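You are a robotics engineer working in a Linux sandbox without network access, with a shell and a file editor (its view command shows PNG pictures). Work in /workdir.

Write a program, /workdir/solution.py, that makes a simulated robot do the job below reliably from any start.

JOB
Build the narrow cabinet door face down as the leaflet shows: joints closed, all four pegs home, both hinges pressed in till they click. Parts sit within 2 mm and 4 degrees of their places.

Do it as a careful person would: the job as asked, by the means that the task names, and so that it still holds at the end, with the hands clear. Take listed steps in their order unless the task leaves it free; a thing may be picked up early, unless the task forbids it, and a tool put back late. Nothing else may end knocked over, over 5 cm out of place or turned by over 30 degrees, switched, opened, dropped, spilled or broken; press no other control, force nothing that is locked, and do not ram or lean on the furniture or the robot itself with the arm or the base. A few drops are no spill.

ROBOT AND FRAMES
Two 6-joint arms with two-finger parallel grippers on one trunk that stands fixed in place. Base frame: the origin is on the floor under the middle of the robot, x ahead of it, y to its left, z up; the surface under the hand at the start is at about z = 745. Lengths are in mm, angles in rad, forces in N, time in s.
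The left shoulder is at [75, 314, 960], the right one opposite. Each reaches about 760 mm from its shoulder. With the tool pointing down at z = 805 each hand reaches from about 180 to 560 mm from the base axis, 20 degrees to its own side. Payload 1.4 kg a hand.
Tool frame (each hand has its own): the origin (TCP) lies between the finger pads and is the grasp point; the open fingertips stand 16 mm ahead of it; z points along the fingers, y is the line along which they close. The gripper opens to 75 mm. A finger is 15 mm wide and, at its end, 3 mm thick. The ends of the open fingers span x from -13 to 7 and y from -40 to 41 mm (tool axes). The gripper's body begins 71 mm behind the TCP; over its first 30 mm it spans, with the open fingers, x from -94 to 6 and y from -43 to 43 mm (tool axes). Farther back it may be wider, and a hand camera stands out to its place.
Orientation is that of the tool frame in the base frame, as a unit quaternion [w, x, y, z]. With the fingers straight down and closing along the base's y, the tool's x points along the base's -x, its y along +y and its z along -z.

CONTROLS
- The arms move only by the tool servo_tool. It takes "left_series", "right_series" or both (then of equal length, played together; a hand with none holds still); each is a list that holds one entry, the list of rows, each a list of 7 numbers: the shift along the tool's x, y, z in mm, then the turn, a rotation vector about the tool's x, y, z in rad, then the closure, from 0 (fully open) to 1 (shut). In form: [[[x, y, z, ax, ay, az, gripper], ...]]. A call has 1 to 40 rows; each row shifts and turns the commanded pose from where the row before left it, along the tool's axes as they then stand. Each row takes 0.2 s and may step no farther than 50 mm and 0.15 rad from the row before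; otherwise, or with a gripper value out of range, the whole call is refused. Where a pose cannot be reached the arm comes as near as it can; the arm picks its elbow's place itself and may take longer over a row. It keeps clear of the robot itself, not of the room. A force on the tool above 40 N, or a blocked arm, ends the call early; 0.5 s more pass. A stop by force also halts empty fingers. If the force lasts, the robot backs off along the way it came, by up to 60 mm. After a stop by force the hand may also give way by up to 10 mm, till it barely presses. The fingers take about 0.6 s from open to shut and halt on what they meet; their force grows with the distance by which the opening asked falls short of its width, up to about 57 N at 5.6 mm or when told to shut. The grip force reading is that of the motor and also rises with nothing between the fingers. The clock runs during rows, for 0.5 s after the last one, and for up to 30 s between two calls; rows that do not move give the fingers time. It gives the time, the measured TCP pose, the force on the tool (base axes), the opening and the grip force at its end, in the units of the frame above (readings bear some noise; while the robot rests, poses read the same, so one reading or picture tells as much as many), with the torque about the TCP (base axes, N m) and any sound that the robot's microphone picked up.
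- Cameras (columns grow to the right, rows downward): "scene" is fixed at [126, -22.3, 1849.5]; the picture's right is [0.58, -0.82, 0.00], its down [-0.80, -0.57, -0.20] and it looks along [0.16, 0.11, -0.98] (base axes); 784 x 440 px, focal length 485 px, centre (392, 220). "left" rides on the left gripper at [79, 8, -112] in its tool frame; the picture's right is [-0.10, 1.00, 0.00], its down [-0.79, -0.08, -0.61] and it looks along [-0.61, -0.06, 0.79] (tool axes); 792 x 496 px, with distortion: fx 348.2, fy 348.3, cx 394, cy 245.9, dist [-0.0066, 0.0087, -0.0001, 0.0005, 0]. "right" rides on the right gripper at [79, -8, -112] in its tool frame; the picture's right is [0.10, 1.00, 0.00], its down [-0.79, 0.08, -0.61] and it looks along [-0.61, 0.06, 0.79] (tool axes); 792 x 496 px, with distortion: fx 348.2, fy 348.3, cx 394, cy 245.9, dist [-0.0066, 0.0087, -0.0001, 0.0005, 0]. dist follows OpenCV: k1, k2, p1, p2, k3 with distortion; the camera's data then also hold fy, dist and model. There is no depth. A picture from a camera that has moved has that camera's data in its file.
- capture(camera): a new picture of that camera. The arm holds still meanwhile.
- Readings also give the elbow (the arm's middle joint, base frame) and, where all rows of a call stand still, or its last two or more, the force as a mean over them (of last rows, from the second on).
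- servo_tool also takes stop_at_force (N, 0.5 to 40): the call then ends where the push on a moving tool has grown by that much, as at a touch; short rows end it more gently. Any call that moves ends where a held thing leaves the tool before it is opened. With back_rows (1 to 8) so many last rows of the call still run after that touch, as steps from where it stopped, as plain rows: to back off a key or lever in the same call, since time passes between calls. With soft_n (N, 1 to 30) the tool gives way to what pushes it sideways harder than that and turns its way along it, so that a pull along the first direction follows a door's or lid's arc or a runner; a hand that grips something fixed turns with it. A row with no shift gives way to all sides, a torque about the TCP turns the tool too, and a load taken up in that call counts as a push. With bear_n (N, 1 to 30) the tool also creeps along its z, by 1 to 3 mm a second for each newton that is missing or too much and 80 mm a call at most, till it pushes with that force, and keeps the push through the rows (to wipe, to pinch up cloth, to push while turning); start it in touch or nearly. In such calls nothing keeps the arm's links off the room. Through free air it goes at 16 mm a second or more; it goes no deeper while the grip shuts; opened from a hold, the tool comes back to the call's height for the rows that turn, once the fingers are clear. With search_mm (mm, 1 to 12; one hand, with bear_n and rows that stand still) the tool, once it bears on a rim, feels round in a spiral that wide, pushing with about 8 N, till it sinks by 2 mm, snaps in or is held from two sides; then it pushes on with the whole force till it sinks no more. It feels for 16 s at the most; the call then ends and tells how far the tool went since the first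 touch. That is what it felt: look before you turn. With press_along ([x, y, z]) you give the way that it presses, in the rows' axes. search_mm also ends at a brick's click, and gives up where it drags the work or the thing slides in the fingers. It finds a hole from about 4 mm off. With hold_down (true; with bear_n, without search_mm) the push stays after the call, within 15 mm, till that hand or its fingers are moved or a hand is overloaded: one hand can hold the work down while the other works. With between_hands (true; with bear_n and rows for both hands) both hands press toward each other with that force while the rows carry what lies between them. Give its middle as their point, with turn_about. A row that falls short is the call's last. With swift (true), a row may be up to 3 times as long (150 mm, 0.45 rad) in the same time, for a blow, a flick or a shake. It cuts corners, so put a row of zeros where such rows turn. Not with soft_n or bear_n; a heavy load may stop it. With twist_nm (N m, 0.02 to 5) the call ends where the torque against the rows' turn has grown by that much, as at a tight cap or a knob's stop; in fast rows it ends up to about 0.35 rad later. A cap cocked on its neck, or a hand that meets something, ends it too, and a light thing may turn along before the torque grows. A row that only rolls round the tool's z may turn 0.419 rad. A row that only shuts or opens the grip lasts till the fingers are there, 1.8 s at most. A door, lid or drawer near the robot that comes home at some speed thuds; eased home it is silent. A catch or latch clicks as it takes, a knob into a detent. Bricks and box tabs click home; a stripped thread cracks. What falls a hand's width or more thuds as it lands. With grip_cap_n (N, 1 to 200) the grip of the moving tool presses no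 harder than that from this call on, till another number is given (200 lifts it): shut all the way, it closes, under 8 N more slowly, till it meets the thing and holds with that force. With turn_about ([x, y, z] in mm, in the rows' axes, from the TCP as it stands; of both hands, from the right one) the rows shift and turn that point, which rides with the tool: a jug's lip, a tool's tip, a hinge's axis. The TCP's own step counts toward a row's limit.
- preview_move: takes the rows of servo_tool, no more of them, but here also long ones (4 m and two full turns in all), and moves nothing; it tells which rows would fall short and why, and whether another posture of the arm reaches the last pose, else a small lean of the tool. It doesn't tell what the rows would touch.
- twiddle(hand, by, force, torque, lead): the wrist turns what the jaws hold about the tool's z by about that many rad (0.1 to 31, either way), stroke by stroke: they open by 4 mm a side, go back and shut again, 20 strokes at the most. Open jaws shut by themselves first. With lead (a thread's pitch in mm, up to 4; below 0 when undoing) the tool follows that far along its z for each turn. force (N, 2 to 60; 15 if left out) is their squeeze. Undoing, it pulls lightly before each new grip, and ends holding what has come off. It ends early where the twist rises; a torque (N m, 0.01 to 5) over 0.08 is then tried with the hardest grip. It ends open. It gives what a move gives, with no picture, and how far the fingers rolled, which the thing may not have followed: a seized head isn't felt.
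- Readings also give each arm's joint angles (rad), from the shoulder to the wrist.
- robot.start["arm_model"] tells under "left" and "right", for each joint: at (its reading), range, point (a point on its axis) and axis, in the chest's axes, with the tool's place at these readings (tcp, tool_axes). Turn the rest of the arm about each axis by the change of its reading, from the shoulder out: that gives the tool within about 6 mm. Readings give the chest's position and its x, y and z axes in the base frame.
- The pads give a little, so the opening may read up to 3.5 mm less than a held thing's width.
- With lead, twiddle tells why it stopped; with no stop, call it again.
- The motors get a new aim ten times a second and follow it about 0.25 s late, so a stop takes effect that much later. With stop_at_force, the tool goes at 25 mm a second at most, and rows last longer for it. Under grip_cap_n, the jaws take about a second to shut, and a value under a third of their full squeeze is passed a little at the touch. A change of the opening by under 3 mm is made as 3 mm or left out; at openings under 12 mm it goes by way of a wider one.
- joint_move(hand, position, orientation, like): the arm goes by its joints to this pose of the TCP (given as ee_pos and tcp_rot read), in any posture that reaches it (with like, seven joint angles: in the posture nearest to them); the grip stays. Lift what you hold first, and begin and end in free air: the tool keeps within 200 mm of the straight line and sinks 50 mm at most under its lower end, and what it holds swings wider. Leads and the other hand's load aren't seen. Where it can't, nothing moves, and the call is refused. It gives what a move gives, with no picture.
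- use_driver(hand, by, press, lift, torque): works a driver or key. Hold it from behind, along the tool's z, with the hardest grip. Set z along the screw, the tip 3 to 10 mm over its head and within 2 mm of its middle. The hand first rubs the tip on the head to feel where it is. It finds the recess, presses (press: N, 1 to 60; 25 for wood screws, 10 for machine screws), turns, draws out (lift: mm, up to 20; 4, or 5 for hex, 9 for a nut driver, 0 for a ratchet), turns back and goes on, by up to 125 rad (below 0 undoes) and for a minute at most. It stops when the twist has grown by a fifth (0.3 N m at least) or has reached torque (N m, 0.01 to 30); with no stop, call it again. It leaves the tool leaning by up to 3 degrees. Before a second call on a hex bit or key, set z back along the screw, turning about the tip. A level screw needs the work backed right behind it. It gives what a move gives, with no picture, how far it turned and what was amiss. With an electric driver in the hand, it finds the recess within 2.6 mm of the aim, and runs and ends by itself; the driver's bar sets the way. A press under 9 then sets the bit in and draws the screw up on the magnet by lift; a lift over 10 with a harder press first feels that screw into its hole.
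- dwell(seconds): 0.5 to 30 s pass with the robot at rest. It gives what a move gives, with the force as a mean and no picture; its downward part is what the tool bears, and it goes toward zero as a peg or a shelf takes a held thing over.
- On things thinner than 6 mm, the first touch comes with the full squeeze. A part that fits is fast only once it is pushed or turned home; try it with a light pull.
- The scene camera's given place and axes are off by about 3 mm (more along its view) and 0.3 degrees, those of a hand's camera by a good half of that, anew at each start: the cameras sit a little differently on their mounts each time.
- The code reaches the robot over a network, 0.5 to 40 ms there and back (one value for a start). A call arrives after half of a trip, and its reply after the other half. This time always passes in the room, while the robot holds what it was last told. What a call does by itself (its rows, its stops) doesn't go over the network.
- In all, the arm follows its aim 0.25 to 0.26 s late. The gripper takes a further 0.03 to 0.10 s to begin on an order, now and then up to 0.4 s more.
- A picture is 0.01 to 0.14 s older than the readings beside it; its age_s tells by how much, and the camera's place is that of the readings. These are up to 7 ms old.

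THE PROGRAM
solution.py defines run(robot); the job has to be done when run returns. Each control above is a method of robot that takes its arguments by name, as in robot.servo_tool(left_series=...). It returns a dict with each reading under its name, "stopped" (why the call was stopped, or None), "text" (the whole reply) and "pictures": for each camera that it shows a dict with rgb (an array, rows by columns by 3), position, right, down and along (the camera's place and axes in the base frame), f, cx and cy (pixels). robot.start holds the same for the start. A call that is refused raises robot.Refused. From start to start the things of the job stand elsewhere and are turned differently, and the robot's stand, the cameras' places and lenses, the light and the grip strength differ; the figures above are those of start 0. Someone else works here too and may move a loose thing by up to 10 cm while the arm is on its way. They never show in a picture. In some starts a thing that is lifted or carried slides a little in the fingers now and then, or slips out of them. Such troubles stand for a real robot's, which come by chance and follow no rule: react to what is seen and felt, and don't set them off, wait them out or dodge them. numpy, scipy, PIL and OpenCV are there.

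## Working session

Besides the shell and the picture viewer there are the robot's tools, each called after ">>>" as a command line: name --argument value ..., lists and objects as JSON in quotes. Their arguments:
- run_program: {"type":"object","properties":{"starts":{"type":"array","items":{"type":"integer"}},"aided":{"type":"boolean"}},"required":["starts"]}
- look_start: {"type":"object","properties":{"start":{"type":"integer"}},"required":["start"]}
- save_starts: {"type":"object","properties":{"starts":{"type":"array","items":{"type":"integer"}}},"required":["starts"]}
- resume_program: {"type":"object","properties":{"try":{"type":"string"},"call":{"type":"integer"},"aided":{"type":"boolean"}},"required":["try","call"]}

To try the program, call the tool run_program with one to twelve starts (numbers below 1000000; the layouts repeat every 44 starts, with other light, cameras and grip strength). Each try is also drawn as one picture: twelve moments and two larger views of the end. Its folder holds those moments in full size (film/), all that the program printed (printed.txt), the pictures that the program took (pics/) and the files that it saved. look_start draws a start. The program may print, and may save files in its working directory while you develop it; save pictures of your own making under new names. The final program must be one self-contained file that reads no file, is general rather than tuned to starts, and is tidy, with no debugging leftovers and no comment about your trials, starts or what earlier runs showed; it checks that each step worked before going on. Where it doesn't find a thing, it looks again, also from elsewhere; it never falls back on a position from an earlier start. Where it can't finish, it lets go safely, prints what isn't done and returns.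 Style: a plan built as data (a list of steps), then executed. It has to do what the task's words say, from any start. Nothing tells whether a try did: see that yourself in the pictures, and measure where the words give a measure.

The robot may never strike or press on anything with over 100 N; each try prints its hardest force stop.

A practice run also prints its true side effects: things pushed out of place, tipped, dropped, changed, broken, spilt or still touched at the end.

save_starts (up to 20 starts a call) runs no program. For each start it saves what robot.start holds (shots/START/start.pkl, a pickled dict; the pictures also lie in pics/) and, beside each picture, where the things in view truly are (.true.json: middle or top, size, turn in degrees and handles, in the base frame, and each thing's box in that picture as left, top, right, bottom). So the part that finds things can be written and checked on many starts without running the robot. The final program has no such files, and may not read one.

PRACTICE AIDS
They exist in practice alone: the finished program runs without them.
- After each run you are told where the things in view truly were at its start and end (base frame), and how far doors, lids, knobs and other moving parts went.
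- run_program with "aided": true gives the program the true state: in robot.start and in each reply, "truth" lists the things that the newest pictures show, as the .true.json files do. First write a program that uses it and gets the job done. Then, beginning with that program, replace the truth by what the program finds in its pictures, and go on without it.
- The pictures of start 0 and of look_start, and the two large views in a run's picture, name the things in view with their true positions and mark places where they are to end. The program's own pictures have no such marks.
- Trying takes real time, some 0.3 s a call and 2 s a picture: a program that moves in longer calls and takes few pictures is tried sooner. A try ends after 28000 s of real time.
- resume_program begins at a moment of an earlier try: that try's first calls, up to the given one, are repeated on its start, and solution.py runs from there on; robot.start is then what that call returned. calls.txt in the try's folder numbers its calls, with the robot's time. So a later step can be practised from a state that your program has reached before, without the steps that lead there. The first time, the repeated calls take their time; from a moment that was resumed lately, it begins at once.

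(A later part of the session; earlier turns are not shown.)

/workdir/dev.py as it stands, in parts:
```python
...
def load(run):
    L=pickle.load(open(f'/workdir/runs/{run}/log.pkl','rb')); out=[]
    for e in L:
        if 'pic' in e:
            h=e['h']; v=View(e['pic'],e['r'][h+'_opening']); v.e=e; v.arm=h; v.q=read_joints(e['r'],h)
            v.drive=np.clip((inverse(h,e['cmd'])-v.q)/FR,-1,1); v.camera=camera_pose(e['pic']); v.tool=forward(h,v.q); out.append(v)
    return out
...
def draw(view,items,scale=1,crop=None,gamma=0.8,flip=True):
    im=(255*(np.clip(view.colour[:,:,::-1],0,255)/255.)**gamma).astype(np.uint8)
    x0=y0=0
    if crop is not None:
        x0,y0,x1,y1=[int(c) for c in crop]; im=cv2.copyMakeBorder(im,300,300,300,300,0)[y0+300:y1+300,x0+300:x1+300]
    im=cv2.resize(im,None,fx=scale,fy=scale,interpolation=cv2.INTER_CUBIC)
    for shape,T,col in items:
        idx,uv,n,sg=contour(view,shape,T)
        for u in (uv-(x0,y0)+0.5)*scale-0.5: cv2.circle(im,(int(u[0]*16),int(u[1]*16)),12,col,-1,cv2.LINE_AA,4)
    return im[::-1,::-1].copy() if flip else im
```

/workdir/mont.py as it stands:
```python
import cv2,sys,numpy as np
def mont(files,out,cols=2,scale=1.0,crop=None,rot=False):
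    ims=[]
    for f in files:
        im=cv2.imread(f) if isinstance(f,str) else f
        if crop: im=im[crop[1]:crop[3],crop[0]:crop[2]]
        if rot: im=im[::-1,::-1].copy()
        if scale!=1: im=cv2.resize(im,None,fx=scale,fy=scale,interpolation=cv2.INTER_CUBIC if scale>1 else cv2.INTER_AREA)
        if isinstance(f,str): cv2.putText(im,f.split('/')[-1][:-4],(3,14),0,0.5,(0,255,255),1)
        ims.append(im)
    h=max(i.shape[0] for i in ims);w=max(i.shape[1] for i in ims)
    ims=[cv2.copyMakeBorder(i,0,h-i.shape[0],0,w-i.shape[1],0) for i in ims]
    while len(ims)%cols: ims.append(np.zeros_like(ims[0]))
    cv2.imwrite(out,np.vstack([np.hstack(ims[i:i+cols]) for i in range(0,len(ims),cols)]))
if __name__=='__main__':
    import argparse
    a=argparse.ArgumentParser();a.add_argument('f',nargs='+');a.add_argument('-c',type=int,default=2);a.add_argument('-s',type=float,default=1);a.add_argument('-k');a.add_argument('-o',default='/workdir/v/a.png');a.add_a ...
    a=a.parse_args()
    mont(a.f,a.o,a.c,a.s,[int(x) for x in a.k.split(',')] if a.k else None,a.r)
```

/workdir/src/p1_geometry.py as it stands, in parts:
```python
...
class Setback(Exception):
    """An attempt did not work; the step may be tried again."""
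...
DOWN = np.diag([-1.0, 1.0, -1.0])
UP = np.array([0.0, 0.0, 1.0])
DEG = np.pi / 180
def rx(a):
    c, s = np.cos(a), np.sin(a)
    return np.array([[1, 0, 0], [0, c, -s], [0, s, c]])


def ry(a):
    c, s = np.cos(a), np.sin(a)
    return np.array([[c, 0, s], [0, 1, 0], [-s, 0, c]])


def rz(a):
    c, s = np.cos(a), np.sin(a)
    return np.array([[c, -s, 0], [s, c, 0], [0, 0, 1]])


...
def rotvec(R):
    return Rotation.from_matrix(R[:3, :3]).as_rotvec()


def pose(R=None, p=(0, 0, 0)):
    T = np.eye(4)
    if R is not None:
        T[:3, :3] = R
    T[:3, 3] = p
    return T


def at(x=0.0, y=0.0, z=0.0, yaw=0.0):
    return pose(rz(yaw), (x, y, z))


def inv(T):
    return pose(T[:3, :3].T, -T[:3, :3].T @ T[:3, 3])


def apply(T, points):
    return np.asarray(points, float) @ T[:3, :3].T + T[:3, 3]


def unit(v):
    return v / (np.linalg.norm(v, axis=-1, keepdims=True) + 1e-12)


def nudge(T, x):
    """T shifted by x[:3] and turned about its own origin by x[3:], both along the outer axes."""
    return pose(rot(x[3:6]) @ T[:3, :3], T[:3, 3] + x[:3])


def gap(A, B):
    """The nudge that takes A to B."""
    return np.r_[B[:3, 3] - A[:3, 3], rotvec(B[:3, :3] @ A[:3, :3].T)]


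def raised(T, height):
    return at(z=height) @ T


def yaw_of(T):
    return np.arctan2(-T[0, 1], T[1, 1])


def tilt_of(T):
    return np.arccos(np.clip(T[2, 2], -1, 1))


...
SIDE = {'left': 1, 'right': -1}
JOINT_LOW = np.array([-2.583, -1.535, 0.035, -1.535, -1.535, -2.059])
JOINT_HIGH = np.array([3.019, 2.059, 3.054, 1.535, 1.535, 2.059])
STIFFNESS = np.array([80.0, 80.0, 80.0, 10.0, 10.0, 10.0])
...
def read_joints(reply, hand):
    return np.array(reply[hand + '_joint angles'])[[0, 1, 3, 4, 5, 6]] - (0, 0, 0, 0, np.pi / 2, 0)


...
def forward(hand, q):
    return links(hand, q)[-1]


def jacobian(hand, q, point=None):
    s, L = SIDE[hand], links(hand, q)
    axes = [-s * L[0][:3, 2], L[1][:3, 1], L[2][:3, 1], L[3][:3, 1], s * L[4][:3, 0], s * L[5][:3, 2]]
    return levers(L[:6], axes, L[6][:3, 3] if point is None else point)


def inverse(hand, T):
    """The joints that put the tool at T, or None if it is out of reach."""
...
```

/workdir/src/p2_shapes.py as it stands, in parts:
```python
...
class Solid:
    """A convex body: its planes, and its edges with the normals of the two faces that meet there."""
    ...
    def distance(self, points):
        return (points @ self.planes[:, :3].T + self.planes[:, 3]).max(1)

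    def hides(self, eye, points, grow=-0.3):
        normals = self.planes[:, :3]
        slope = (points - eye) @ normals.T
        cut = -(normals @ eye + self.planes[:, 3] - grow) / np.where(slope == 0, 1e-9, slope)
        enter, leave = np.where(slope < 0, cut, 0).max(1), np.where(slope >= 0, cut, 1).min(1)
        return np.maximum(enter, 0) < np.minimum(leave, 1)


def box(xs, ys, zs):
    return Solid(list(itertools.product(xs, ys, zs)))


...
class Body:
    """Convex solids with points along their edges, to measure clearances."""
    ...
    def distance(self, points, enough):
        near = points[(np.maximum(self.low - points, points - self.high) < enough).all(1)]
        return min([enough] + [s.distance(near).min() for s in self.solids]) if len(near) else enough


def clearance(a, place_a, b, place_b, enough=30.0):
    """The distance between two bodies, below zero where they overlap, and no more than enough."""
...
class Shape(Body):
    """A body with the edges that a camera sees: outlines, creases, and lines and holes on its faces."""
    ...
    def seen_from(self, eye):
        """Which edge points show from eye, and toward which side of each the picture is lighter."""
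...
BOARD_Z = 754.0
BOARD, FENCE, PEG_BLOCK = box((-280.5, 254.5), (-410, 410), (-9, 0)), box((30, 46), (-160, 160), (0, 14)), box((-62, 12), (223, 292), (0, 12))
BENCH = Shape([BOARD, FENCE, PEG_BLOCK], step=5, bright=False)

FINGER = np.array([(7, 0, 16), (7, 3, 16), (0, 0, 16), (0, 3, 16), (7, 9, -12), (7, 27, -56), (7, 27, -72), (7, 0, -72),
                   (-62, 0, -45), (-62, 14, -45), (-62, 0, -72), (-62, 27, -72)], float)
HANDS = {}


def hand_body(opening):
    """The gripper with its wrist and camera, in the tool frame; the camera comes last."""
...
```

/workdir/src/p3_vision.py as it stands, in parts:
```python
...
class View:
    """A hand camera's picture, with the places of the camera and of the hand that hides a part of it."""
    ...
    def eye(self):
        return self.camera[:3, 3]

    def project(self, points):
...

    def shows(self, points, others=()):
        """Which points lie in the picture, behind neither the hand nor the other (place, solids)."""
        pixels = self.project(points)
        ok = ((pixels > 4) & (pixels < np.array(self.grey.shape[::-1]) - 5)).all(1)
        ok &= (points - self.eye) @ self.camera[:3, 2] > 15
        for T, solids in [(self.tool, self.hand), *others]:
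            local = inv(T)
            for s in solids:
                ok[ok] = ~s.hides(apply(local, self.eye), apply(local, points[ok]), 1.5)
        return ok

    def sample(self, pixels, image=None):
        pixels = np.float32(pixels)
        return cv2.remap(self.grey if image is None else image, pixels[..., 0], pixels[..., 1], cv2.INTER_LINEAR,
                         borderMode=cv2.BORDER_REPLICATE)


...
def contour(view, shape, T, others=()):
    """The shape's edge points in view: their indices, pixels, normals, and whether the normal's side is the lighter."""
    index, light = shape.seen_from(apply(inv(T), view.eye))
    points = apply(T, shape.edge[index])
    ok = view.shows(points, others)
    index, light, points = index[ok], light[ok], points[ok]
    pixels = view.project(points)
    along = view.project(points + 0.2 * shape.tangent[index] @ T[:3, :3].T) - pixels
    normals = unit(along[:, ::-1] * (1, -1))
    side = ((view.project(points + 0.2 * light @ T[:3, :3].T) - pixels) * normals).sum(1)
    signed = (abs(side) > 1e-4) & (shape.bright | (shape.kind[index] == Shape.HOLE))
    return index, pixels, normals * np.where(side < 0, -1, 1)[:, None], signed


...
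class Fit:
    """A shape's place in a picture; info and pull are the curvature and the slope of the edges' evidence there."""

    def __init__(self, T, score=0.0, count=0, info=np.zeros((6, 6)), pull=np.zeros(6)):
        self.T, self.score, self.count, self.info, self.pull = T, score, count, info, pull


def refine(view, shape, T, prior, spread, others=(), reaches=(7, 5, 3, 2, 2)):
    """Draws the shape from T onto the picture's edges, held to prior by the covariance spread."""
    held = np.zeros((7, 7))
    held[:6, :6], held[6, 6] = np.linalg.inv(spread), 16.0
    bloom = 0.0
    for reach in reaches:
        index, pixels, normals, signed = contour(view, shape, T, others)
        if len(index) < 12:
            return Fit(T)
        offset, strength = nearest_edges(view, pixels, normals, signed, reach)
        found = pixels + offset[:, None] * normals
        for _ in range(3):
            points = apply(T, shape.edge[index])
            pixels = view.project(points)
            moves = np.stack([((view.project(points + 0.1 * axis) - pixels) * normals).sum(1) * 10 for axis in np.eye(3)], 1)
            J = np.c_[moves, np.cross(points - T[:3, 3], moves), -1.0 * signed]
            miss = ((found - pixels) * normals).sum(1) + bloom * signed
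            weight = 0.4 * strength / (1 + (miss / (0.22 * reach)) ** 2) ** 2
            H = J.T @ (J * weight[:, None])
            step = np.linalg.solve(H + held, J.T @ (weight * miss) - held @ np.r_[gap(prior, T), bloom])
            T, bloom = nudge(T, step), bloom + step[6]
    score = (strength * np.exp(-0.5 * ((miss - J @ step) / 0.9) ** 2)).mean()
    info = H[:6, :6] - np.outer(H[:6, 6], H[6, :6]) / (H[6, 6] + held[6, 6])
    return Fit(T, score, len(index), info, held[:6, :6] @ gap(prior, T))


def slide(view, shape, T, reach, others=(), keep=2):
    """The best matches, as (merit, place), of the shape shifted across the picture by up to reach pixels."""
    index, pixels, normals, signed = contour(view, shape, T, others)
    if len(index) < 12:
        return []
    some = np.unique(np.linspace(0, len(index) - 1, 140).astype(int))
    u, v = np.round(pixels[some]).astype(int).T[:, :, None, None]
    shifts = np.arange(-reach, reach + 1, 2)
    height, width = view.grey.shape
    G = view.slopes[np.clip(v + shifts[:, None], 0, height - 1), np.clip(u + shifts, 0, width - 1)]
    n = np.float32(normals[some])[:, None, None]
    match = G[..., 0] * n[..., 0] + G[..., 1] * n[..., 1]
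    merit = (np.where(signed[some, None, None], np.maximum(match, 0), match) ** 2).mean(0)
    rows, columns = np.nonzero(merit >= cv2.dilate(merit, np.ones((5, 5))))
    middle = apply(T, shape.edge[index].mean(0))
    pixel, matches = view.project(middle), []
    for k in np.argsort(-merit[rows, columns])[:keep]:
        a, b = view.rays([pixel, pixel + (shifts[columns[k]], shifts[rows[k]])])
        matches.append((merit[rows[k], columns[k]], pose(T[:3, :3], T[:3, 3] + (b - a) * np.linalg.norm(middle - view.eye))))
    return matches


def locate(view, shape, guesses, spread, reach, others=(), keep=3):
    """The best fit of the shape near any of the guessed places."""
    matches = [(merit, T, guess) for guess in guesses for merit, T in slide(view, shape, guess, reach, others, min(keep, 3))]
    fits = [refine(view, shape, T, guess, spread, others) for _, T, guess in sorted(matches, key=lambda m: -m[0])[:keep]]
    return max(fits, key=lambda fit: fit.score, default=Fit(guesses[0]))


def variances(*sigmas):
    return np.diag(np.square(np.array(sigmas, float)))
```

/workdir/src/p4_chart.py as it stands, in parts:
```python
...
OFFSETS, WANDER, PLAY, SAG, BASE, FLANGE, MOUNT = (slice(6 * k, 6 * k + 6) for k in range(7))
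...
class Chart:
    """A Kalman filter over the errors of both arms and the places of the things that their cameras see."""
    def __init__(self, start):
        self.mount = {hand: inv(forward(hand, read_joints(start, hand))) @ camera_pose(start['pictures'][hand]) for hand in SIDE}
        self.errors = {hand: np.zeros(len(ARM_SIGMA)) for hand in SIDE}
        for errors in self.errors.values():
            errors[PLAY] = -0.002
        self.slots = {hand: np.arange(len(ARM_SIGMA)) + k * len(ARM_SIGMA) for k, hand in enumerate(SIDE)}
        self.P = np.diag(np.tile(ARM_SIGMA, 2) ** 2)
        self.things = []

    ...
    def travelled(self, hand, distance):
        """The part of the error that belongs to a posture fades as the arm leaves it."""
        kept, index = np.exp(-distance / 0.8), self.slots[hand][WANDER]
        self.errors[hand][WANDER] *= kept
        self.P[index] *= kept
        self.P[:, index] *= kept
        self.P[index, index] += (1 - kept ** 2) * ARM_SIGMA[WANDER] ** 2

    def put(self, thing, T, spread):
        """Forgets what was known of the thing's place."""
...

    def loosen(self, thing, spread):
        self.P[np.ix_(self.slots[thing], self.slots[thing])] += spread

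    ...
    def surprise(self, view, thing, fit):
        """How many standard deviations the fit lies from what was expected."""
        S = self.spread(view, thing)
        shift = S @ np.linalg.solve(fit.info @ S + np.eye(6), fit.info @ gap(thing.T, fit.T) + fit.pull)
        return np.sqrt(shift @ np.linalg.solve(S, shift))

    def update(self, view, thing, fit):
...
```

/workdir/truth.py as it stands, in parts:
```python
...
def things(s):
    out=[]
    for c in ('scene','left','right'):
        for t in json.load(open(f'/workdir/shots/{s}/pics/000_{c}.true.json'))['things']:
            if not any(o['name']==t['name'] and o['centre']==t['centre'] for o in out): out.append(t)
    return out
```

```bash
cd /workdir; python - <<'E'
s=open('src/p2_shapes.py').read()
s=s.replace("""BENCH = Shape([BOARD, FENCE, PEG_BLOCK], step=5, bright=False)
""","""BENCH = Shape([BOARD, FENCE, PEG_BLOCK], step=5, bright=False)
LEAFLET = Body([Solid([(x, y, z) for x, z in ((52, 0), (218, 275), (250, 275), (250, 0)) for y in (-212, 212)])], 15)
TABLE = Body([box((-900, 900), (-900, 900), (-60, -9))], 2000)
BESIDE_BOARD = Body([box((-280, 250), (-800, -425), (-9, 40))], 25)
SHELF = Body([box((-100, 165), (-425, 425), (845, 895))], 15)
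""")
open('src/p2_shapes.py','w').write(s)
E
cat > src/p5_arm.py <<'E'
from p4_chart import *
# ---------------------------------------------------------------- driving one arm

FRICTION = np.array([0.008, 0.027, 0.016, 0.015, 0.012, 0.015])
SCATTER = np.array([0.0015, 0.003, 0.004, 0.002, 0.0013, 0.002])
SUBSETS = [np.array(bits, bool) for bits in itertools.product((0, 1), repeat=6)]


class Arm:
    """Moves a soft arm by its joints' aims, which are set ahead of the goal by the friction and by the force wanted."""

    def __init__(self, robot, hand, chart):
        self.robot, self.hand, self.chart = robot, hand, chart
        self.reply = robot.start
        self.q = read_joints(self.reply, hand)
        self.aim, self.strain = self.q.copy(), np.zeros(6)
        self.friction, self.bias = FRICTION.copy(), np.zeros(6)
        self.closure, self.load = 0.0, None
        self.in_step, self.heard = True, ''

    @property
    def drive(self):
        return np.clip((self.aim - self.q - self.bias) / self.friction, -1, 1)

    @property
    def tool(self):
        return self.chart.tool(self.hand, self.q, self.drive)

    @property
    def opening(self):
        return self.reply[self.hand + '_opening']

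    @property
    def force(self):
        """What the tool presses with."""
        return -np.array(self.reply.get(self.hand + '_mean force', self.reply[self.hand + '_ft_force']))

    def joints(self, T, margin=0.06):
        """The joints for the true tool pose T, or None where that leaves too little room to press and correct."""
        q = self.chart.joints(self.hand, T)
        if q is None or q[2] < 0.5 or (q < JOINT_LOW + margin).any() or (q > JOINT_HIGH - margin).any():
            return None
        return q

    def take_in(self, reply):
        q = read_joints(reply, self.hand)
        self.chart.travelled(self.hand, np.linalg.norm(q - self.q))
        self.reply, self.q = reply, q
        self.heard += str(reply.get('sound', ''))

    def send(self, aims, rest=2, pace=35.0, **options):
        """Plays the aims as rows; returns whether all of them ran."""
        rows, here = [], forward(self.hand, self.aim)
        for aim in aims:
            start, aim = self.aim, np.clip(aim, JOINT_LOW + 0.005, JOINT_HIGH - 0.005)
            move = gap(here, forward(self.hand, aim))
            count = int(max(np.linalg.norm(move[:3]) / pace, np.linalg.norm(move[3:]) / 0.11, abs(aim - start).max() / 0.15)) + 1
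            for k in range(1, count + 1):
                there = forward(self.hand, start + (aim - start) * k / count)
                step = inv(here) @ there
                rows.append([*map(float, step[:3, 3]), *map(float, rotvec(step)), self.closure])
                here = there
            self.aim = aim
        rows += [[0.0] * 6 + [self.closure]] * rest
        for first in range(0, len(rows), 40):
            self.take_in(self.robot.servo_tool(**{self.hand + '_series': [rows[first:first + 40]]}, **options))
            if self.reply['stopped']:
                self.aim, self.strain, self.in_step = self.q.copy(), np.zeros(6), False
                return False
        return True

    def resync(self):
        """Makes the commanded pose known again; the hand has to be in free air."""
        T = forward(self.hand, self.q)
        x, y, z, w = Rotation.from_matrix(T[:3, :3]).as_quat()
        aim = self.q.copy()
        try:
            self.take_in(self.robot.joint_move(hand=self.hand, position=T[:3, 3].tolist(), orientation=[w, x, y, z],
                                               like=self.reply[self.hand + '_joint angles']))
        except self.robot.Refused:
            return
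        self.aim, self.strain, self.bias, self.in_step = aim, np.zeros(6), np.zeros(6), True

    def grip(self, opening, rest=4):
        self.closure = float(np.clip(1 - opening / 75, 0, 1))
        self.send([], rest)

    def strain_for(self, force, point):
        """How far the aims have to lead for the tool to press with force at a point of the tool frame."""
        J = jacobian(self.hand, self.q, apply(forward(self.hand, self.q), point))
        return J[:3].T @ np.array(force, float) / 1000 / STIFFNESS

    def follow(self, path, force=None, point=(0, 0, 0), free=True, rest=2, pace=35.0):
        """Runs along a list of joint positions, pressing with force; in free air it learns the friction."""
        play = self.chart.errors[self.hand][PLAY]
        before, last, way = self.q.copy(), self.q + play * self.drive, np.zeros(6)
        aim, old, aims = self.aim - self.strain, self.strain, []
        self.strain = np.zeros(6) if force is None else self.strain_for(force, point)
        for k, q in enumerate(path):
            moves = abs(q - last) > 0.0012
            way, last = np.where(moves, np.sign(q - last), way), np.where(moves, q, last)
            aim = np.where(moves, q + (self.friction - play) * way + self.bias, aim)
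            aims.append(aim + old + (self.strain - old) * min(1, (k + 1) / min(len(path), 4)))
        if not self.send(aims, rest, pace):
            raise Setback('the %s arm was stopped: %s' % (self.hand, self.reply['stopped']))
        if free:
            miss = np.clip(self.aim - self.strain - self.q - self.bias - self.friction * way, -0.012, 0.012) * (way != 0)
            miss = np.where((abs(self.q - before) > 0.002) | (miss * way > 0), miss, 0)
            self.bias += 0.45 * miss
            self.friction = np.clip(self.friction + 0.12 * miss * way, 0.5 * FRICTION, 2 * FRICTION)

    def line(self, T, start=None, step=8.0):
        """The joint positions along the straight way to the true tool pose T."""
        start = self.tool if start is None else start
        move = gap(start, T)
        count = int(max(np.linalg.norm(move[:3]) / step, np.linalg.norm(move[3:]) / (0.005 * step))) + 1
        path = [self.joints(nudge(start, move * k / count), 0.01) for k in range(1, count + 1)]
        if any(q is None for q in path):
            raise Setback('the %s arm cannot reach that far' % self.hand)
        return path

    def straight(self, T, step=8.0, **how):
        self.follow(self.line(T, step=step), **how)

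    def miss(self, T, point=(0, 0, 0)):
        tool = self.tool
        return np.r_[apply(T, point) - apply(tool, point), rotvec(T[:3, :3] @ tool[:3, :3].T)]

    def settle(self, T, tolerance, point=(0, 0, 0), tries=6, **how):
        """Corrects until a point of the tool is within tolerance of its place, by as few and as fine joints as will do."""
        tolerance = np.array(tolerance, float)
        for _ in range(tries):
            miss = self.miss(T, point) / tolerance
            if abs(miss).max() <= 1:
                return True
            J = jacobian(self.hand, self.q, apply(forward(self.hand, self.q), point)) / tolerance[:, None]
            options = []
            for used in SUBSETS[1:]:
                A = J[:, used]
                step = np.zeros(6)
                step[used] = np.linalg.solve(A.T @ A + 100 * np.eye(used.sum()), A.T @ miss)
                options.append((np.sum((miss - J @ step) ** 2) + 0.3 * np.sum((A * SCATTER[used]) ** 2), step))
            step = min(options, key=lambda option: option[0])[1]
            goal = self.q + self.chart.errors[self.hand][PLAY] * self.drive + step
            self.follow([goal], point=point, pace=6.0, **how)
        return abs(self.miss(T, point) / tolerance).max() <= 1
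E
cat > src/p6_shop.py <<'E'
from p5_arm import *
# ---------------------------------------------------------------- the things on the bench, and looking at them

FLAT = variances(15, 15, 0.1, 0.001, 0.001, 0.15)
LOOSE = variances(15, 15, 4, 0.08, 0.08, 0.15)
STIRRED = variances(2, 2, 0, 0, 0, 0.015)
SIGHT_LINE = unit(np.array([-0.36, 0.0, 0.93]))


class Thing:
    """A part: its shape, the ways it can rest, the ways it can be gripped, and what is known of it."""

    def __init__(self, name, shape, least, rests=(), turns=1, grips=()):
        self.name, self.shape, self.least, self.rests, self.turns, self.grips = name, shape, least, rests, turns, grips
        self.T, self.known, self.joined, self.groove = None, False, False, 0.0


class Shop:
    """Both arms and all things: finds the things and moves the arms between them."""

    def __init__(self, robot, things):
        self.robot, self.things = robot, things
        self.chart = Chart(robot.start)
        self.arms = [Arm(robot, hand, self.chart) for hand in ('right', 'left')]
        self.bench = Thing('bench', BENCH, 0.3)
        self.bench.T = at(440, 50, BOARD_Z)
        self.parked = set()

    # ---- room to move

    def resting(self, *but):
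        held = [arm.load for arm in self.arms]
        return [thing for thing in self.things if thing.known and thing not in held and thing not in but]

    def obstacles(self, *but):
        fixed = [(self.bench.T, body) for body in (BENCH, LEAFLET, TABLE, BESIDE_BOARD)] + [(np.eye(4), SHELF)]
        return fixed + [(thing.T, thing.shape) for thing in self.resting(*but)]

    @staticmethod
    def room(body, T, obstacles, enough=30.0):
        for place, other in obstacles:
            enough = clearance(body, T, other, place, enough) if enough > 0 else enough
        return enough

    def headroom(self, arm, q, obstacles, enough):
        tool = self.chart.tool(arm.hand, q)
        room = self.room(hand_body(arm.opening), tool, obstacles, enough)
        return self.room(arm.load.shape, tool @ arm.load.in_hand, obstacles, room) if arm.load else room

    def sweep(self, arm, start, end):
        """Joint positions from start to end, with the tool's height changing evenly."""
        A, B = self.chart.tool(arm.hand, start), self.chart.tool(arm.hand, end)
        count = int(max(np.linalg.norm(B[:3, 3] - A[:3, 3]) / 22, abs(end - start).max() / 0.08)) + 1
        path = []
        for t in np.arange(1, count + 1) / count:
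            q = start + (end - start) * t
            T = self.chart.tool(arm.hand, q)
            level = arm.joints(raised(T, A[2, 3] + t * (B[2, 3] - A[2, 3]) - T[2, 3]), 0.01)
            path.append(q if level is None or abs(level - q).max() > 0.5 else level)
        return path

    def routes(self, arm, goal):
        A, B = arm.tool, self.chart.tool(arm.hand, goal)
        low, high = sorted([A[2, 3], B[2, 3]])
        for height in (low, high, high + 30, high + 60, high + 100, high + 150):
            tops = [self.chart.joints(arm.hand, raised(T, max(0, height - T[2, 3]))) for T in (A, B)]
            if tops[0] is None or tops[1] is None:
                continue
            yield [arm.q, tops[0], tops[1], goal]
            middle = self.chart.tool(arm.hand, (tops[0] + tops[1]) / 2)
            for x in (350, 420, 290):
                via = arm.joints(pose(middle[:3, :3], (x, middle[1, 3], max(height, middle[2, 3]))))
                if via is not None:
                    yield [arm.q, tops[0], via, tops[1], goal]

    def travel(self, arm, goal, margin=14.0):
        """Moves the arm to the joints goal by the lowest way that keeps clear of everything."""
        for other in self.arms:
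            if other is not arm and goal is not None and not getattr(self, 'parking', False):
                self.park(other)
        self.parked.discard(arm.hand)
        obstacles = self.obstacles() + [(other.tool, hand_body(75)) for other in self.arms if other is not arm]
        ends = [(forward(arm.hand, q)[:3, 3], self.headroom(arm, q, obstacles, margin)) for q in (arm.q, goal)]

        def clear(q):
            here = forward(arm.hand, q)[:3, 3]
            needed = min([margin] + [room - 1.5 + 0.2 * np.linalg.norm(here - end) for end, room in ends])
            return self.headroom(arm, q, obstacles, margin) >= needed - 1e-6

        for corners in self.routes(arm, goal):
            legs = [self.sweep(arm, a, b) for a, b in zip(corners, corners[1:]) if abs(a - b).max() > 0.01]
            if all(clear(q) for leg in legs for q in leg):
                path = [q for leg in legs for q in leg + leg[-1:]] + [goal]
                return arm.follow(path)
        raise Setback('no clear way for the %s arm' % arm.hand)

    def park(self, arm):
        if arm.hand not in self.parked:
            self.parking = True
            try:
                self.travel(arm, inverse(arm.hand, pose(DOWN, (255, 335 * SIDE[arm.hand], 1000))))
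            finally:
                self.parking = False
            arm.resync()
            self.parked.add(arm.hand)

    # ---- looking

    def picture(self, arm):
        view = View(self.robot.capture(camera=arm.hand)['pictures'][arm.hand], arm.opening)
        view.arm, view.q, view.drive, view.seen = arm.hand, arm.q, arm.drive, {}
        view.load = [(arm.load, arm.load.in_hand)] if arm.load else []
        self.chart.aim(view)
        return view

    def screens(self, view, thing):
        """What may hide the thing in this view."""
        screens = [(other.T, other.shape.solids) for other in self.resting(thing) if self.in_the_way(view, other, thing)]
        screens += [(view.tool @ T, load.shape.solids) for load, T in view.load if load is not thing]
        screens += [(np.eye(4), SHELF.solids)]
        return screens + ([(self.bench.T, LEAFLET.solids)] if self.bench.known else [])

    @staticmethod
    def in_the_way(view, other, thing):
        if thing.T is None or not thing.known:
            return True
        (a, ra), (b, rb) = [(apply(t.T, t.shape.middle) - view.eye, t.shape.radius) for t in (other, thing)]
        return np.linalg.norm(unit(a) - unit(b)) < 1.5 * (ra / np.linalg.norm(a) + rb / np.linalg.norm(b)) + 0.05

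    def measure(self, view, thing):
        """Fits a thing near where it is expected and, if it is there, learns from it."""
        spread = self.chart.spread(view, thing)
        screens = self.screens(view, thing)
        points = apply(thing.T, thing.shape.edge[contour(view, thing.shape, thing.T, screens)[0]])
        if len(points) < 25:
            return False
        blur = 350 * np.sqrt(np.trace(spread[:3, :3])) / np.linalg.norm(points - view.eye, axis=1).mean()
        if blur < 2.5 or thing is self.bench:
            fit = refine(view, thing.shape, thing.T, thing.T, spread, screens)
        else:
            turn = 1.5 * np.sqrt(spread[5, 5])
            turns = (0, -turn, turn) if turn * thing.shape.radius > 3 else (0,)
            guesses = [nudge(thing.T, np.r_[np.zeros(5), a]) for a in turns]
            fit = locate(view, thing.shape, guesses, spread, int(min(3 * blur + 4, 100)), screens, 3)
            fit = refine(view, thing.shape, fit.T, thing.T, spread, screens, (3, 2))
        if fit.score < thing.least or fit.count < 25 or self.chart.surprise(view, thing, fit) > 6:
            return False
        self.chart.update(view, thing, fit)
        view.seen[thing] = fit
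        return True

    def look(self, arm, *wanted):
        """Takes a picture and measures the wanted things, and the larger things as landmarks."""
        view = self.picture(arm)
        marks = [thing for thing in self.resting(*wanted) if thing.shape.bright]
        marks.sort(key=lambda thing: -thing.shape.radius)
        for thing in marks[:1] + [self.bench] * self.bench.known + marks[1:] + [thing for thing in wanted if thing.known]:
            self.measure(view, thing)
        return view

    def vantages(self, arms, point, distance, toward=UP, unlike=()):
        """Free tool poses, best first, from which a hand camera sees point from about the direction toward."""
        options = []
        for arm in arms:
            azimuth = np.arctan2(point[1] - 300 * SIDE[arm.hand], point[0] - 60)
            for yaw, pitch, lean in itertools.product(range(-100, 101, 20), range(-45, 46, 15), (-30, -15, 0, 15, 30)):
                R = rz(azimuth + yaw * DEG) @ ry(pitch * DEG) @ rx(lean * DEG) @ DOWN
                back = -R @ SIGHT_LINE
                cost = np.linalg.norm(back - toward) + abs(yaw) / 500 + abs(lean) / 200 + 0.15 * (arm.hand in self.parked)
                cost += sum(max(0, 0.6 - np.linalg.norm(R - view.tool[:3, :3]) / 2) for view in unlike)
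                options.append((cost, arm, pose(R, point + back * distance - R @ self.chart.mount[arm.hand][:3, 3])))
        obstacles = self.obstacles()
        for _, arm, T in sorted(options, key=lambda option: option[0]):
            q = arm.joints(T)
            if q is not None and T[0, 3] > 200 and self.headroom(arm, q, obstacles, 25) >= 25:
                yield arm, q

    def look_at(self, point, distance, *wanted, arms=None, **where):
        for arm, q in itertools.islice(self.vantages(arms or self.arms, point, distance, **where), 4):
            try:
                self.travel(arm, q)
            except Setback:
                continue
            return self.look(arm, *wanted)
        raise Setback('no place to look from')

    # ---- finding

    def seeds(self, view, thing):
        """Places on and around the board at which the picture has edges that no known thing accounts for."""
        xs, ys = np.arange(-335, 190, 2.5), np.arange(-440, 520, 2.5)
        X, Y = np.meshgrid(xs, ys, indexing='ij')
        points = apply(self.bench.T, np.stack([X, Y, 0 * X + 10], -1).reshape(-1, 3))
        pixels = view.project(points).reshape(*X.shape, 2)
        busy = view.sample(pixels, np.linalg.norm(view.slopes, axis=2)) > 0.55
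        busy &= (np.linalg.norm(points - view.eye, axis=1) < 480).reshape(X.shape)
        rim = apply(self.bench.T, BOARD.corners[BOARD.corners[:, 2] == 0])
        known = np.zeros(view.grey.shape, np.uint8)
        for a, b in itertools.combinations(rim, 2):
            if np.linalg.norm(a - b) < 900:
                line = np.linspace(a, b, 60)
                cv2.polylines(known, [np.int32(view.project(line[(line - view.eye) @ view.camera[:3, 2] > 30]))], False, 1, 13)
        busy &= view.sample(pixels, known) == 0
        screens = [(self.bench.T, [FENCE, PEG_BLOCK])] + self.screens(view, thing)
        busy[busy] = view.shows(points[busy.ravel()], screens, 5.0)
        mass = cv2.boxFilter(np.float32(busy), -1, (13, 13), normalize=False)
        seeds = []
        while mass.max() > 10 and len(seeds) < 30:
            i, j = np.unravel_index(mass.argmax(), mass.shape)
            seeds.append(apply(self.bench.T, (xs[i], ys[j], 0)))
            mass[np.hypot(X - xs[i], Y - ys[j]) < 36] = 0
        return seeds

    def settle_on(self, view, thing, fit, screens):
        """The fit and its spread, taken as resting level on the board wherever the picture allows that."""
        level = pose(rz(yaw_of(fit.T)), (*fit.T[:2, 3], BOARD_Z))
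        on_board = BOARD.distance(apply(inv(self.bench.T), apply(level, thing.shape.middle) * (1, 1, 0) + (0, 0, BOARD_Z - 4))[None])[0] < -3
        if on_board and tilt_of(fit.T) < 0.12:
            flat = refine(view, thing.shape, level, level, FLAT + variances(0, 0, 0.6, 0.004, 0.004, 0), screens, (5, 3, 2))
            if flat.score > fit.score - 0.06:
                return pose(rz(yaw_of(flat.T)), (*flat.T[:2, 3], BOARD_Z)), FLAT
        return fit.T, LOOSE

    def candidates(self, view, thing, seeds):
        """Fits of the thing in this view, around each seed and turned every way."""
        screens, shape, matches = self.screens(view, thing), thing.shape, []
        for seed in seeds:
            reach = int(30 * 350 / np.linalg.norm(seed - view.eye))
            near = [(T, solids) for T, solids in screens if self.covers(view, T, solids, seed, shape.radius + 40)]
            found = []
            for rest, yaws in thing.rests:
                for yaw in yaws:
                    T = at(yaw=yaw) @ rest
                    T[:2, 3] += seed[:2] - apply(T, shape.middle)[:2]
                    found += slide(view, shape, raised(T, BOARD_Z), reach, near, 1, 0.5)
            matches += sorted(found, key=lambda match: -match[0])[:3]
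        fits = []
        for _, T in sorted(matches, key=lambda match: -match[0])[:14]:
            for turn in np.arange(thing.turns) * np.pi:
                guess = T @ at(yaw=turn)
                prior = raised(guess, min(thing.rests, key=lambda r: abs(r[0][2, 2] - T[2, 2]))[0][2, 3] + BOARD_Z - guess[2, 3])
                fit = refine(view, shape, guess, prior, LOOSE, screens, (9, 6, 4, 3, 2, 2))
                if fit.count > 0.45 * len(shape.seen_from(apply(inv(fit.T), view.eye))[0]):
                    fits.append(fit)
        return sorted(fits, key=lambda fit: -fit.score)

    @staticmethod
    def covers(view, T, solids, point, radius):
        return any(s.hides(apply(inv(T), view.eye), apply(inv(T), [point]), radius)[0] for s in solids)

    def spot(self, views, thing):
        """Searches the views for a thing whose place is not known."""
        found = []
        for view in views:
            self.chart.aim(view)
            found += [(fit.score, view, fit) for fit in self.candidates(view, thing, self.seeds(view, thing))[:1]]
            if found and found[-1][0] > thing.least + 0.25:
                break
        score, view, fit = max(found, key=lambda f: f[0], default=(0, None, None))
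        if score < thing.least:
            return False
        self.chart.put(thing, *self.settle_on(view, thing, fit, self.screens(view, thing)))
        thing.known, thing.groove = True, 0.0
        thing.known = self.measure(view, thing)
        return thing.known
E
python - <<'E'
s=open('/workdir/src/p3_vision.py').read()
s=s.replace("def shows(self, points, others=()):","def shows(self, points, others=(), grow=1.5):").replace("apply(local, points[ok]), 1.5)","apply(local, points[ok]), grow)")
s=s.replace('''def slide(view, shape, T, reach, others=(), keep=2):''','''def slide(view, shape, T, reach, others=(), keep=2, share=0.0):''')
s=s.replace('''    index, pixels, normals, signed = contour(view, shape, T, others)
    if len(index) < 12:
        return []
''','''    index, pixels, normals, signed, shown = contour(view, shape, T, others)
    if len(index) < 12 or shown < share:
        return []
''')
s=s.replace("index, pixels, normals, signed = contour(view, shape, T, others)","index, pixels, normals, signed, shown = contour(view, shape, T, others)")
s=s.replace("return index, pixels, normals * np.where(side < 0, -1, 1)[:, None], signed","return index, pixels, normals * np.where(side < 0, -1, 1)[:, None], signed, ok.sum() / max(1, len(ok))")
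s=s.replace('''their indices, pixels, normals, and whether the normal's side is the lighter."""''','''indices, pixels, normals, whether these point to the light, and their share of all."""''')
s=s.replace("def __init__(self, T, score=0.0, count=0, info","def __init__(self, T, score=0.0, count=0, shown=0.0, info").replace("self.T, self.score, self.count, self.info, self.pull = T, score, count, info, pull","self.T, self.score, self.count, self.shown, self.info, self.pull = T, score, count, shown, info, pull")
s=s.replace("Fit(T, score, len(index), info,","Fit(T, score, len(index), shown, info,")
open('/workdir/src/p3_vision.py','w').write(s)
s=open('/workdir/src/p6_shop.py').read()
s=s.replace("if fit.count > 0.45 * len(shape.seen_from(apply(inv(fit.T), view.eye))[0]):","if fit.shown > 0.5:")
open('/workdir/src/p6_shop.py','w').write(s)
s=open('/workdir/dev.py').read()
s=s.replace("idx,uv,n,sg=contour","idx,uv,n,sg,_=contour")
open('/workdir/dev.py','w').write(s)
E
```

```text
(no output)
```

```bash
cd /workdir; python - <<'E'
s=open('src/p4_chart.py').read()
s=s.replace('''    def loosen(self''','''    def tie(self, thing, other, spread):
        """Puts the thing where the other one is, as uncertain as that and by spread more."""
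        self.put(thing, other.T, spread)
        copy = np.eye(len(self.P))
        copy[self.slots[thing], self.slots[other]] = 1
        self.P = copy @ self.P @ copy.T

    def loosen(self''')
open('src/p4_chart.py','w').write(s)
s=open('src/p6_shop.py').read()
s=s.replace("""            q = arm.joints(T)
            if q is not None and T[0, 3] > 200 and self.headroom(arm, q, obstacles, 25) >= 25:
                yield arm, q""","""            eye = apply(T, self.chart.mount[arm.hand][:3, 3])
            if T[0, 3] < 200 or SHELF.solids[0].hides(eye, point[None], 5)[0]:
                continue
            q = arm.joints(T)
            if q is not None and self.headroom(arm, q, obstacles, 25) >= 25:
                yield arm, q""")
s=s.replace("""    def travel(self, arm, goal, margin=14.0):
        \"\"\"Moves the arm to the joints goal by the lowest way that keeps clear of everything.\"\"\"
        for other in self.arms:
            if other is not arm and goal is not None and not getattr(self, 'parking', False):
                self.park(other)
        self.parked.discard(arm.hand)
""","""    def travel(self, arm, goal):
        for other in self.arms:
            if other is not arm:
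                self.park(other)
        self.parked.discard(arm.hand)
        self.cross(arm, goal)

    def cross(self, arm, goal, margin=14.0):
        \"\"\"Moves the arm to the joints goal by the lowest way that keeps clear of everything.\"\"\"
""")
s=s.replace("""            self.parking = True
            try:
                self.travel(arm, inverse(arm.hand, pose(DOWN, (255, 335 * SIDE[arm.hand], 1000))))
            finally:
                self.parking = False
""","""            self.cross(arm, inverse(arm.hand, pose(DOWN, (255, 335 * SIDE[arm.hand], 1000))))
""")
open('src/p6_shop.py','w').write(s)
E
cat > src/p7_parts.py <<'E'
from p6_shop import *
# ---------------------------------------------------------------- the parts and how they are gripped

FINGERTIP = np.array([3.5, 0.0, 16.0])
FINGER_AXIS = np.array([0.37, 0.0, 0.93])


class Grip:
    """A tool pose in a part's frame, with the part's width between the fingers."""

    def __init__(self, yaw, pitch, centre, depth, width, cost):
        R = rz(yaw) @ ry(pitch) @ DOWN
        self.T = pose(R, np.array(centre) + R @ (depth * FINGER_AXIS - FINGERTIP))
        self.width, self.cost = width, cost


def flat_grips(yaw, width, height, shifts, steepest):
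    """Grips from above on a part that lies on the board, with the fingertips just over the board."""
    grips = []
    for flip, pitch, shift in itertools.product((0, np.pi), np.arange(-steepest, steepest + 1, 10) * DEG, shifts):
        depth = (height - 3.5) / -(ry(pitch) @ DOWN @ FINGER_AXIS)[2]
        grips.append(Grip(yaw + flip, pitch, rz(yaw) @ (shift, 0, height), depth, width, (pitch / 0.6) ** 2 + (shift / 45) ** 2))
    return grips


def hinge_grips():
    grips = []
    for flip, pitch in itertools.product((0, np.pi), np.arange(-130, 131, 10) * DEG):
        for height, depth in ((58, 11), (56, 7), (46, 6)):
            grips.append(Grip(flip, pitch, (1, 0, height), depth, 16, (11 - depth) / 15))
    return grips


def peg_grips():
    return [Grip(yaw * DEG, pitch * DEG, (0, 0, 30.5), 7, 8, (pitch / 35) ** 2)
            for yaw in range(0, 360, 15) for pitch in range(-60, 61, 10)]


def door_parts():
    def around(span, step):
        return np.arange(0, span, step) * DEG

    level = np.eye(4)
    stile_grips = flat_grips(np.pi / 2, 52, 10, (0, -20, 20, -40, 40), 40)
    hinge_rests = [(level, around(360, 30)), (pose(ry(-105 * DEG), (0, 0, 21)), around(360, 15))]
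    parts = [Thing('bored stile', BORED_STILE, 0.55, [(level, around(180, 4))], 2, stile_grips),
             Thing('plain stile', PLAIN_STILE, 0.45, [(level, around(180, 4))], 2, stile_grips),
             Thing('panel', PANEL, 0.55, [(level, around(180, 5))], 1, flat_grips(np.pi / 2, 59, 9, (0, -20, 20), 40))]
    parts += [Thing('rail', RAIL, 0.5, [(level, around(180, 12))], 2, flat_grips(0, 52, 10, (0,), 40)) for _ in range(2)]
    parts += [Thing('hinge', HINGE, 0.4, hinge_rests, 1, hinge_grips()) for _ in range(2)]
    parts += [Thing('peg', PEG, 0.4, [(pose(ry(np.pi / 2), (0, 0, 4)), around(180, 15))], 1, peg_grips()) for _ in range(4)]
    return parts
E
cat > src/p8_job.py <<'E'
from p7_parts import *
# ---------------------------------------------------------------- the job

PEG_STORE = [(-50, 235), (-50, 280), (0, 235), (0, 280)]


class Job(Shop):
    def __init__(self, robot):
        super().__init__(robot, door_parts())
        self.bored, self.plain, self.panel = self.things[:3]
        self.rails, self.hinges, self.pegs = self.things[3:5], self.things[5:7], self.things[7:]
        self.views = []

    def on_bench(self, x, y, z=10.0):
        return apply(self.bench.T, (x, y, z))

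    def first_look(self, arm):
        """Looks for the bored stile from high above, before anything is known of the arm's errors."""
        side = SIDE[arm.hand]
        guesses = [at(x, y, BOARD_Z, yaw) for x in (440, 500, 560, 620) for y in (-80, 50, 180) for yaw in (-0.08, 0, 0.08)]
        for x, y, z, pitch in ((370, 40 + 90 * side, 940, -25), (340, 40 + 30 * side, 980, -12), (420, 40 + 150 * side, 970, -32)):
            self.travel(arm, inverse(arm.hand, pose(ry(pitch * DEG) @ DOWN, (x, y, z))))
            view = self.picture(arm)
            fit = locate(view, BORED_STILE, guesses, variances(60, 60, 40, 0.12, 0.12, 0.12), 90, (), 12)
            fit = refine(view, BORED_STILE, fit.T, fit.T, variances(60, 60, 40, 0.12, 0.12, 0.12), (), (12, 8, 5, 3, 2, 2))
            if fit.score < 0.65 or fit.shown < 0.5:
                continue
            if not self.bored.known:
                self.chart.put(self.bored, at(*fit.T[:2, 3], BOARD_Z, yaw_of(fit.T)), FLAT + variances(60, 60, 0, 0, 0, 0))
                self.chart.tie(self.bench, self.bored, variances(1, 1, 0.05, 0.0003, 0.0003, 0.003))
                self.bored.known = self.bench.known = True
            self.chart.update(view, self.bored, fit)
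            self.measure(view, self.bench)
            return
        raise Setback('the bored stile is not to be seen')

    def calibrate(self, hand):
        arm = self.arms[hand == 'left']
        side = SIDE[hand]
        self.first_look(arm)
        views = []
        for y, distance, toward in ((40, 300, (-0.5, -0.4, 0.8)), (100, 260, (-0.4, 0.5, 0.8)), (0, 240, (-0.8, 0.2, 0.55))):
            views.append(self.look_at(self.on_bench(0, y * side), distance, arms=[arm], toward=unit(np.array(toward) * (1, side, 1)), unlike=views))
        spots = {'left': ((-190, 120), (-190, 340), (0, 360)), 'right': ((-190, -130), (-190, -300), (-50, -290))}[hand]
        for x, y in spots:
            self.views.append(self.look_at(self.on_bench(x, y), 330, arms=[arm], toward=unit(np.array([-0.3, 0, 1.0]))))

    def survey(self):
        for thing in self.things[1:7]:
            self.spot(self.views, thing)
E
cat > devrun.py <<'E'
"""dev harness: logs calls and views, saves checkpoints"""
import sys,pickle,time,os,traceback
sys.path.insert(0,'/workdir/src')
import numpy as np
np.set_printoptions(precision=2,suppress=True,linewidth=200)
class Tap:
    def __init__(self,robot):
        self.r=robot; self.start=robot.start; self.Refused=robot.Refused; self.n=0; self.truth=robot.start.get('truth'); self.log=[]; self.pic=None
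    def __getattr__(self,name):
        if name.startswith('__'): raise AttributeError(name)
        f=getattr(self.r,name)
        def call(**k):
            r=f(**k); self.n+=1
            if name=='capture': self.truth=r.get('truth'); self.pic=r['pictures'][k['camera']]
            else: self.log.append((self.n,name,{a:b for a,b in r.items() if a not in('pictures','truth')}))
            return r
        return call
E
cat > solution.py <<'E'
import sys; sys.path.insert(0,'/workdir')
from devrun import *
from p8_job import *
def run(robot):
    tap=Tap(robot); J=Job(tap); shots=[]
    pic=J.picture
    def picture(arm):
        v=pic(arm); v.n=tap.n; shots.append(dict(n=tap.n,pic=tap.pic,truth=tap.truth,arm=v.arm,q=v.q,drive=v.drive,opening=arm.opening)); return v
    J.picture=picture
    try:
        for h in ('right','left'):
            t=time.process_time(); J.calibrate(h); print(h,'cpu',time.process_time()-t)
    finally:
        pickle.dump(dict(shots=shots,start={k:v for k,v in robot.start.items()},log=tap.log),open('log.pkl','wb'))
E
```

```text
(no output)
```

>>> run_program --starts '[0]' --aided true

```text
start 0: the program ran to its end; ended at 70 s after 32 calls; force stops 0; side effects: none; picture: runs/011_start0/film.png
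truly, at the start (base frame, mm): bored stile middle [501.0, 46.0, 763.0], turned -90.0 degrees; plain stile middle [367.0, 427.0, 763.0], turned -6.0 degrees; door rail middle [266.0, -87.0, 763.0], turned -81.0 degrees; door rail middle [310.0, -289.0, 763.0], turned 90.0 degrees; raised door panel middle [455.0, -239.0, 760.0], turned -90.0 degrees; walnut peg middle [451.0, 326.0, 772.0], turned -90.0 degrees; walnut peg middle [451.0, 281.0, 772.0], turned -90.0 degrees; walnut peg middle [501.0, 326.0, 772.0], turned -90.0 degrees; walnut peg middle [501.0, 281.0, 772.0], turned -90.0 degrees; press-in hinge middle [290.0, 304.0, 790.0], turned -90.0 degrees; press-in hinge middle [224.0, 250.0, 760.0], turned -89.0 degrees; door layout board middle [488.0, 46.0, 756.0], turned -90.0 degrees; cabinet door leaflet middle [651.0, 46.0, 887.0], turned -90.0 degrees
truly, at the end (base frame, mm): bored stile middle [501.0, 46.0, 763.0], turned -90.0 degrees; plain stile middle [367.0, 427.0, 763.0], turned -6.0 degrees; door rail middle [266.0, -87.0, 763.0], turned -81.0 degrees; door rail middle [310.0, -289.0, 763.0], turned 90.0 degrees; raised door panel middle [455.0, -239.0, 760.0], turned -90.0 degrees; walnut peg middle [451.0, 326.0, 772.0], turned -90.0 degrees; walnut peg middle [451.0, 281.0, 772.0], turned -90.0 degrees; walnut peg middle [501.0, 326.0, 772.0], turned -90.0 degrees; walnut peg middle [501.0, 281.0, 772.0], turned -90.0 degrees; press-in hinge middle [290.0, 304.0, 790.0], turned -90.0 degrees; press-in hinge middle [224.0, 250.0, 760.0], turned -89.0 degrees; folded orange t-shirt middle [404.0, -531.0, 774.0], turned -89.0 degrees; folded orange t-shirt middle [412.0, -528.0, 754.0], turned -91.0 degrees; door layout board middle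 [488.0, 46.0, 756.0], turned -90.0 degrees; cabinet door leaflet middle [651.0, 46.0, 887.0], turned -90.0 degrees
right cpu 1.9079007029999997
left cpu 1.8537825259999998
```

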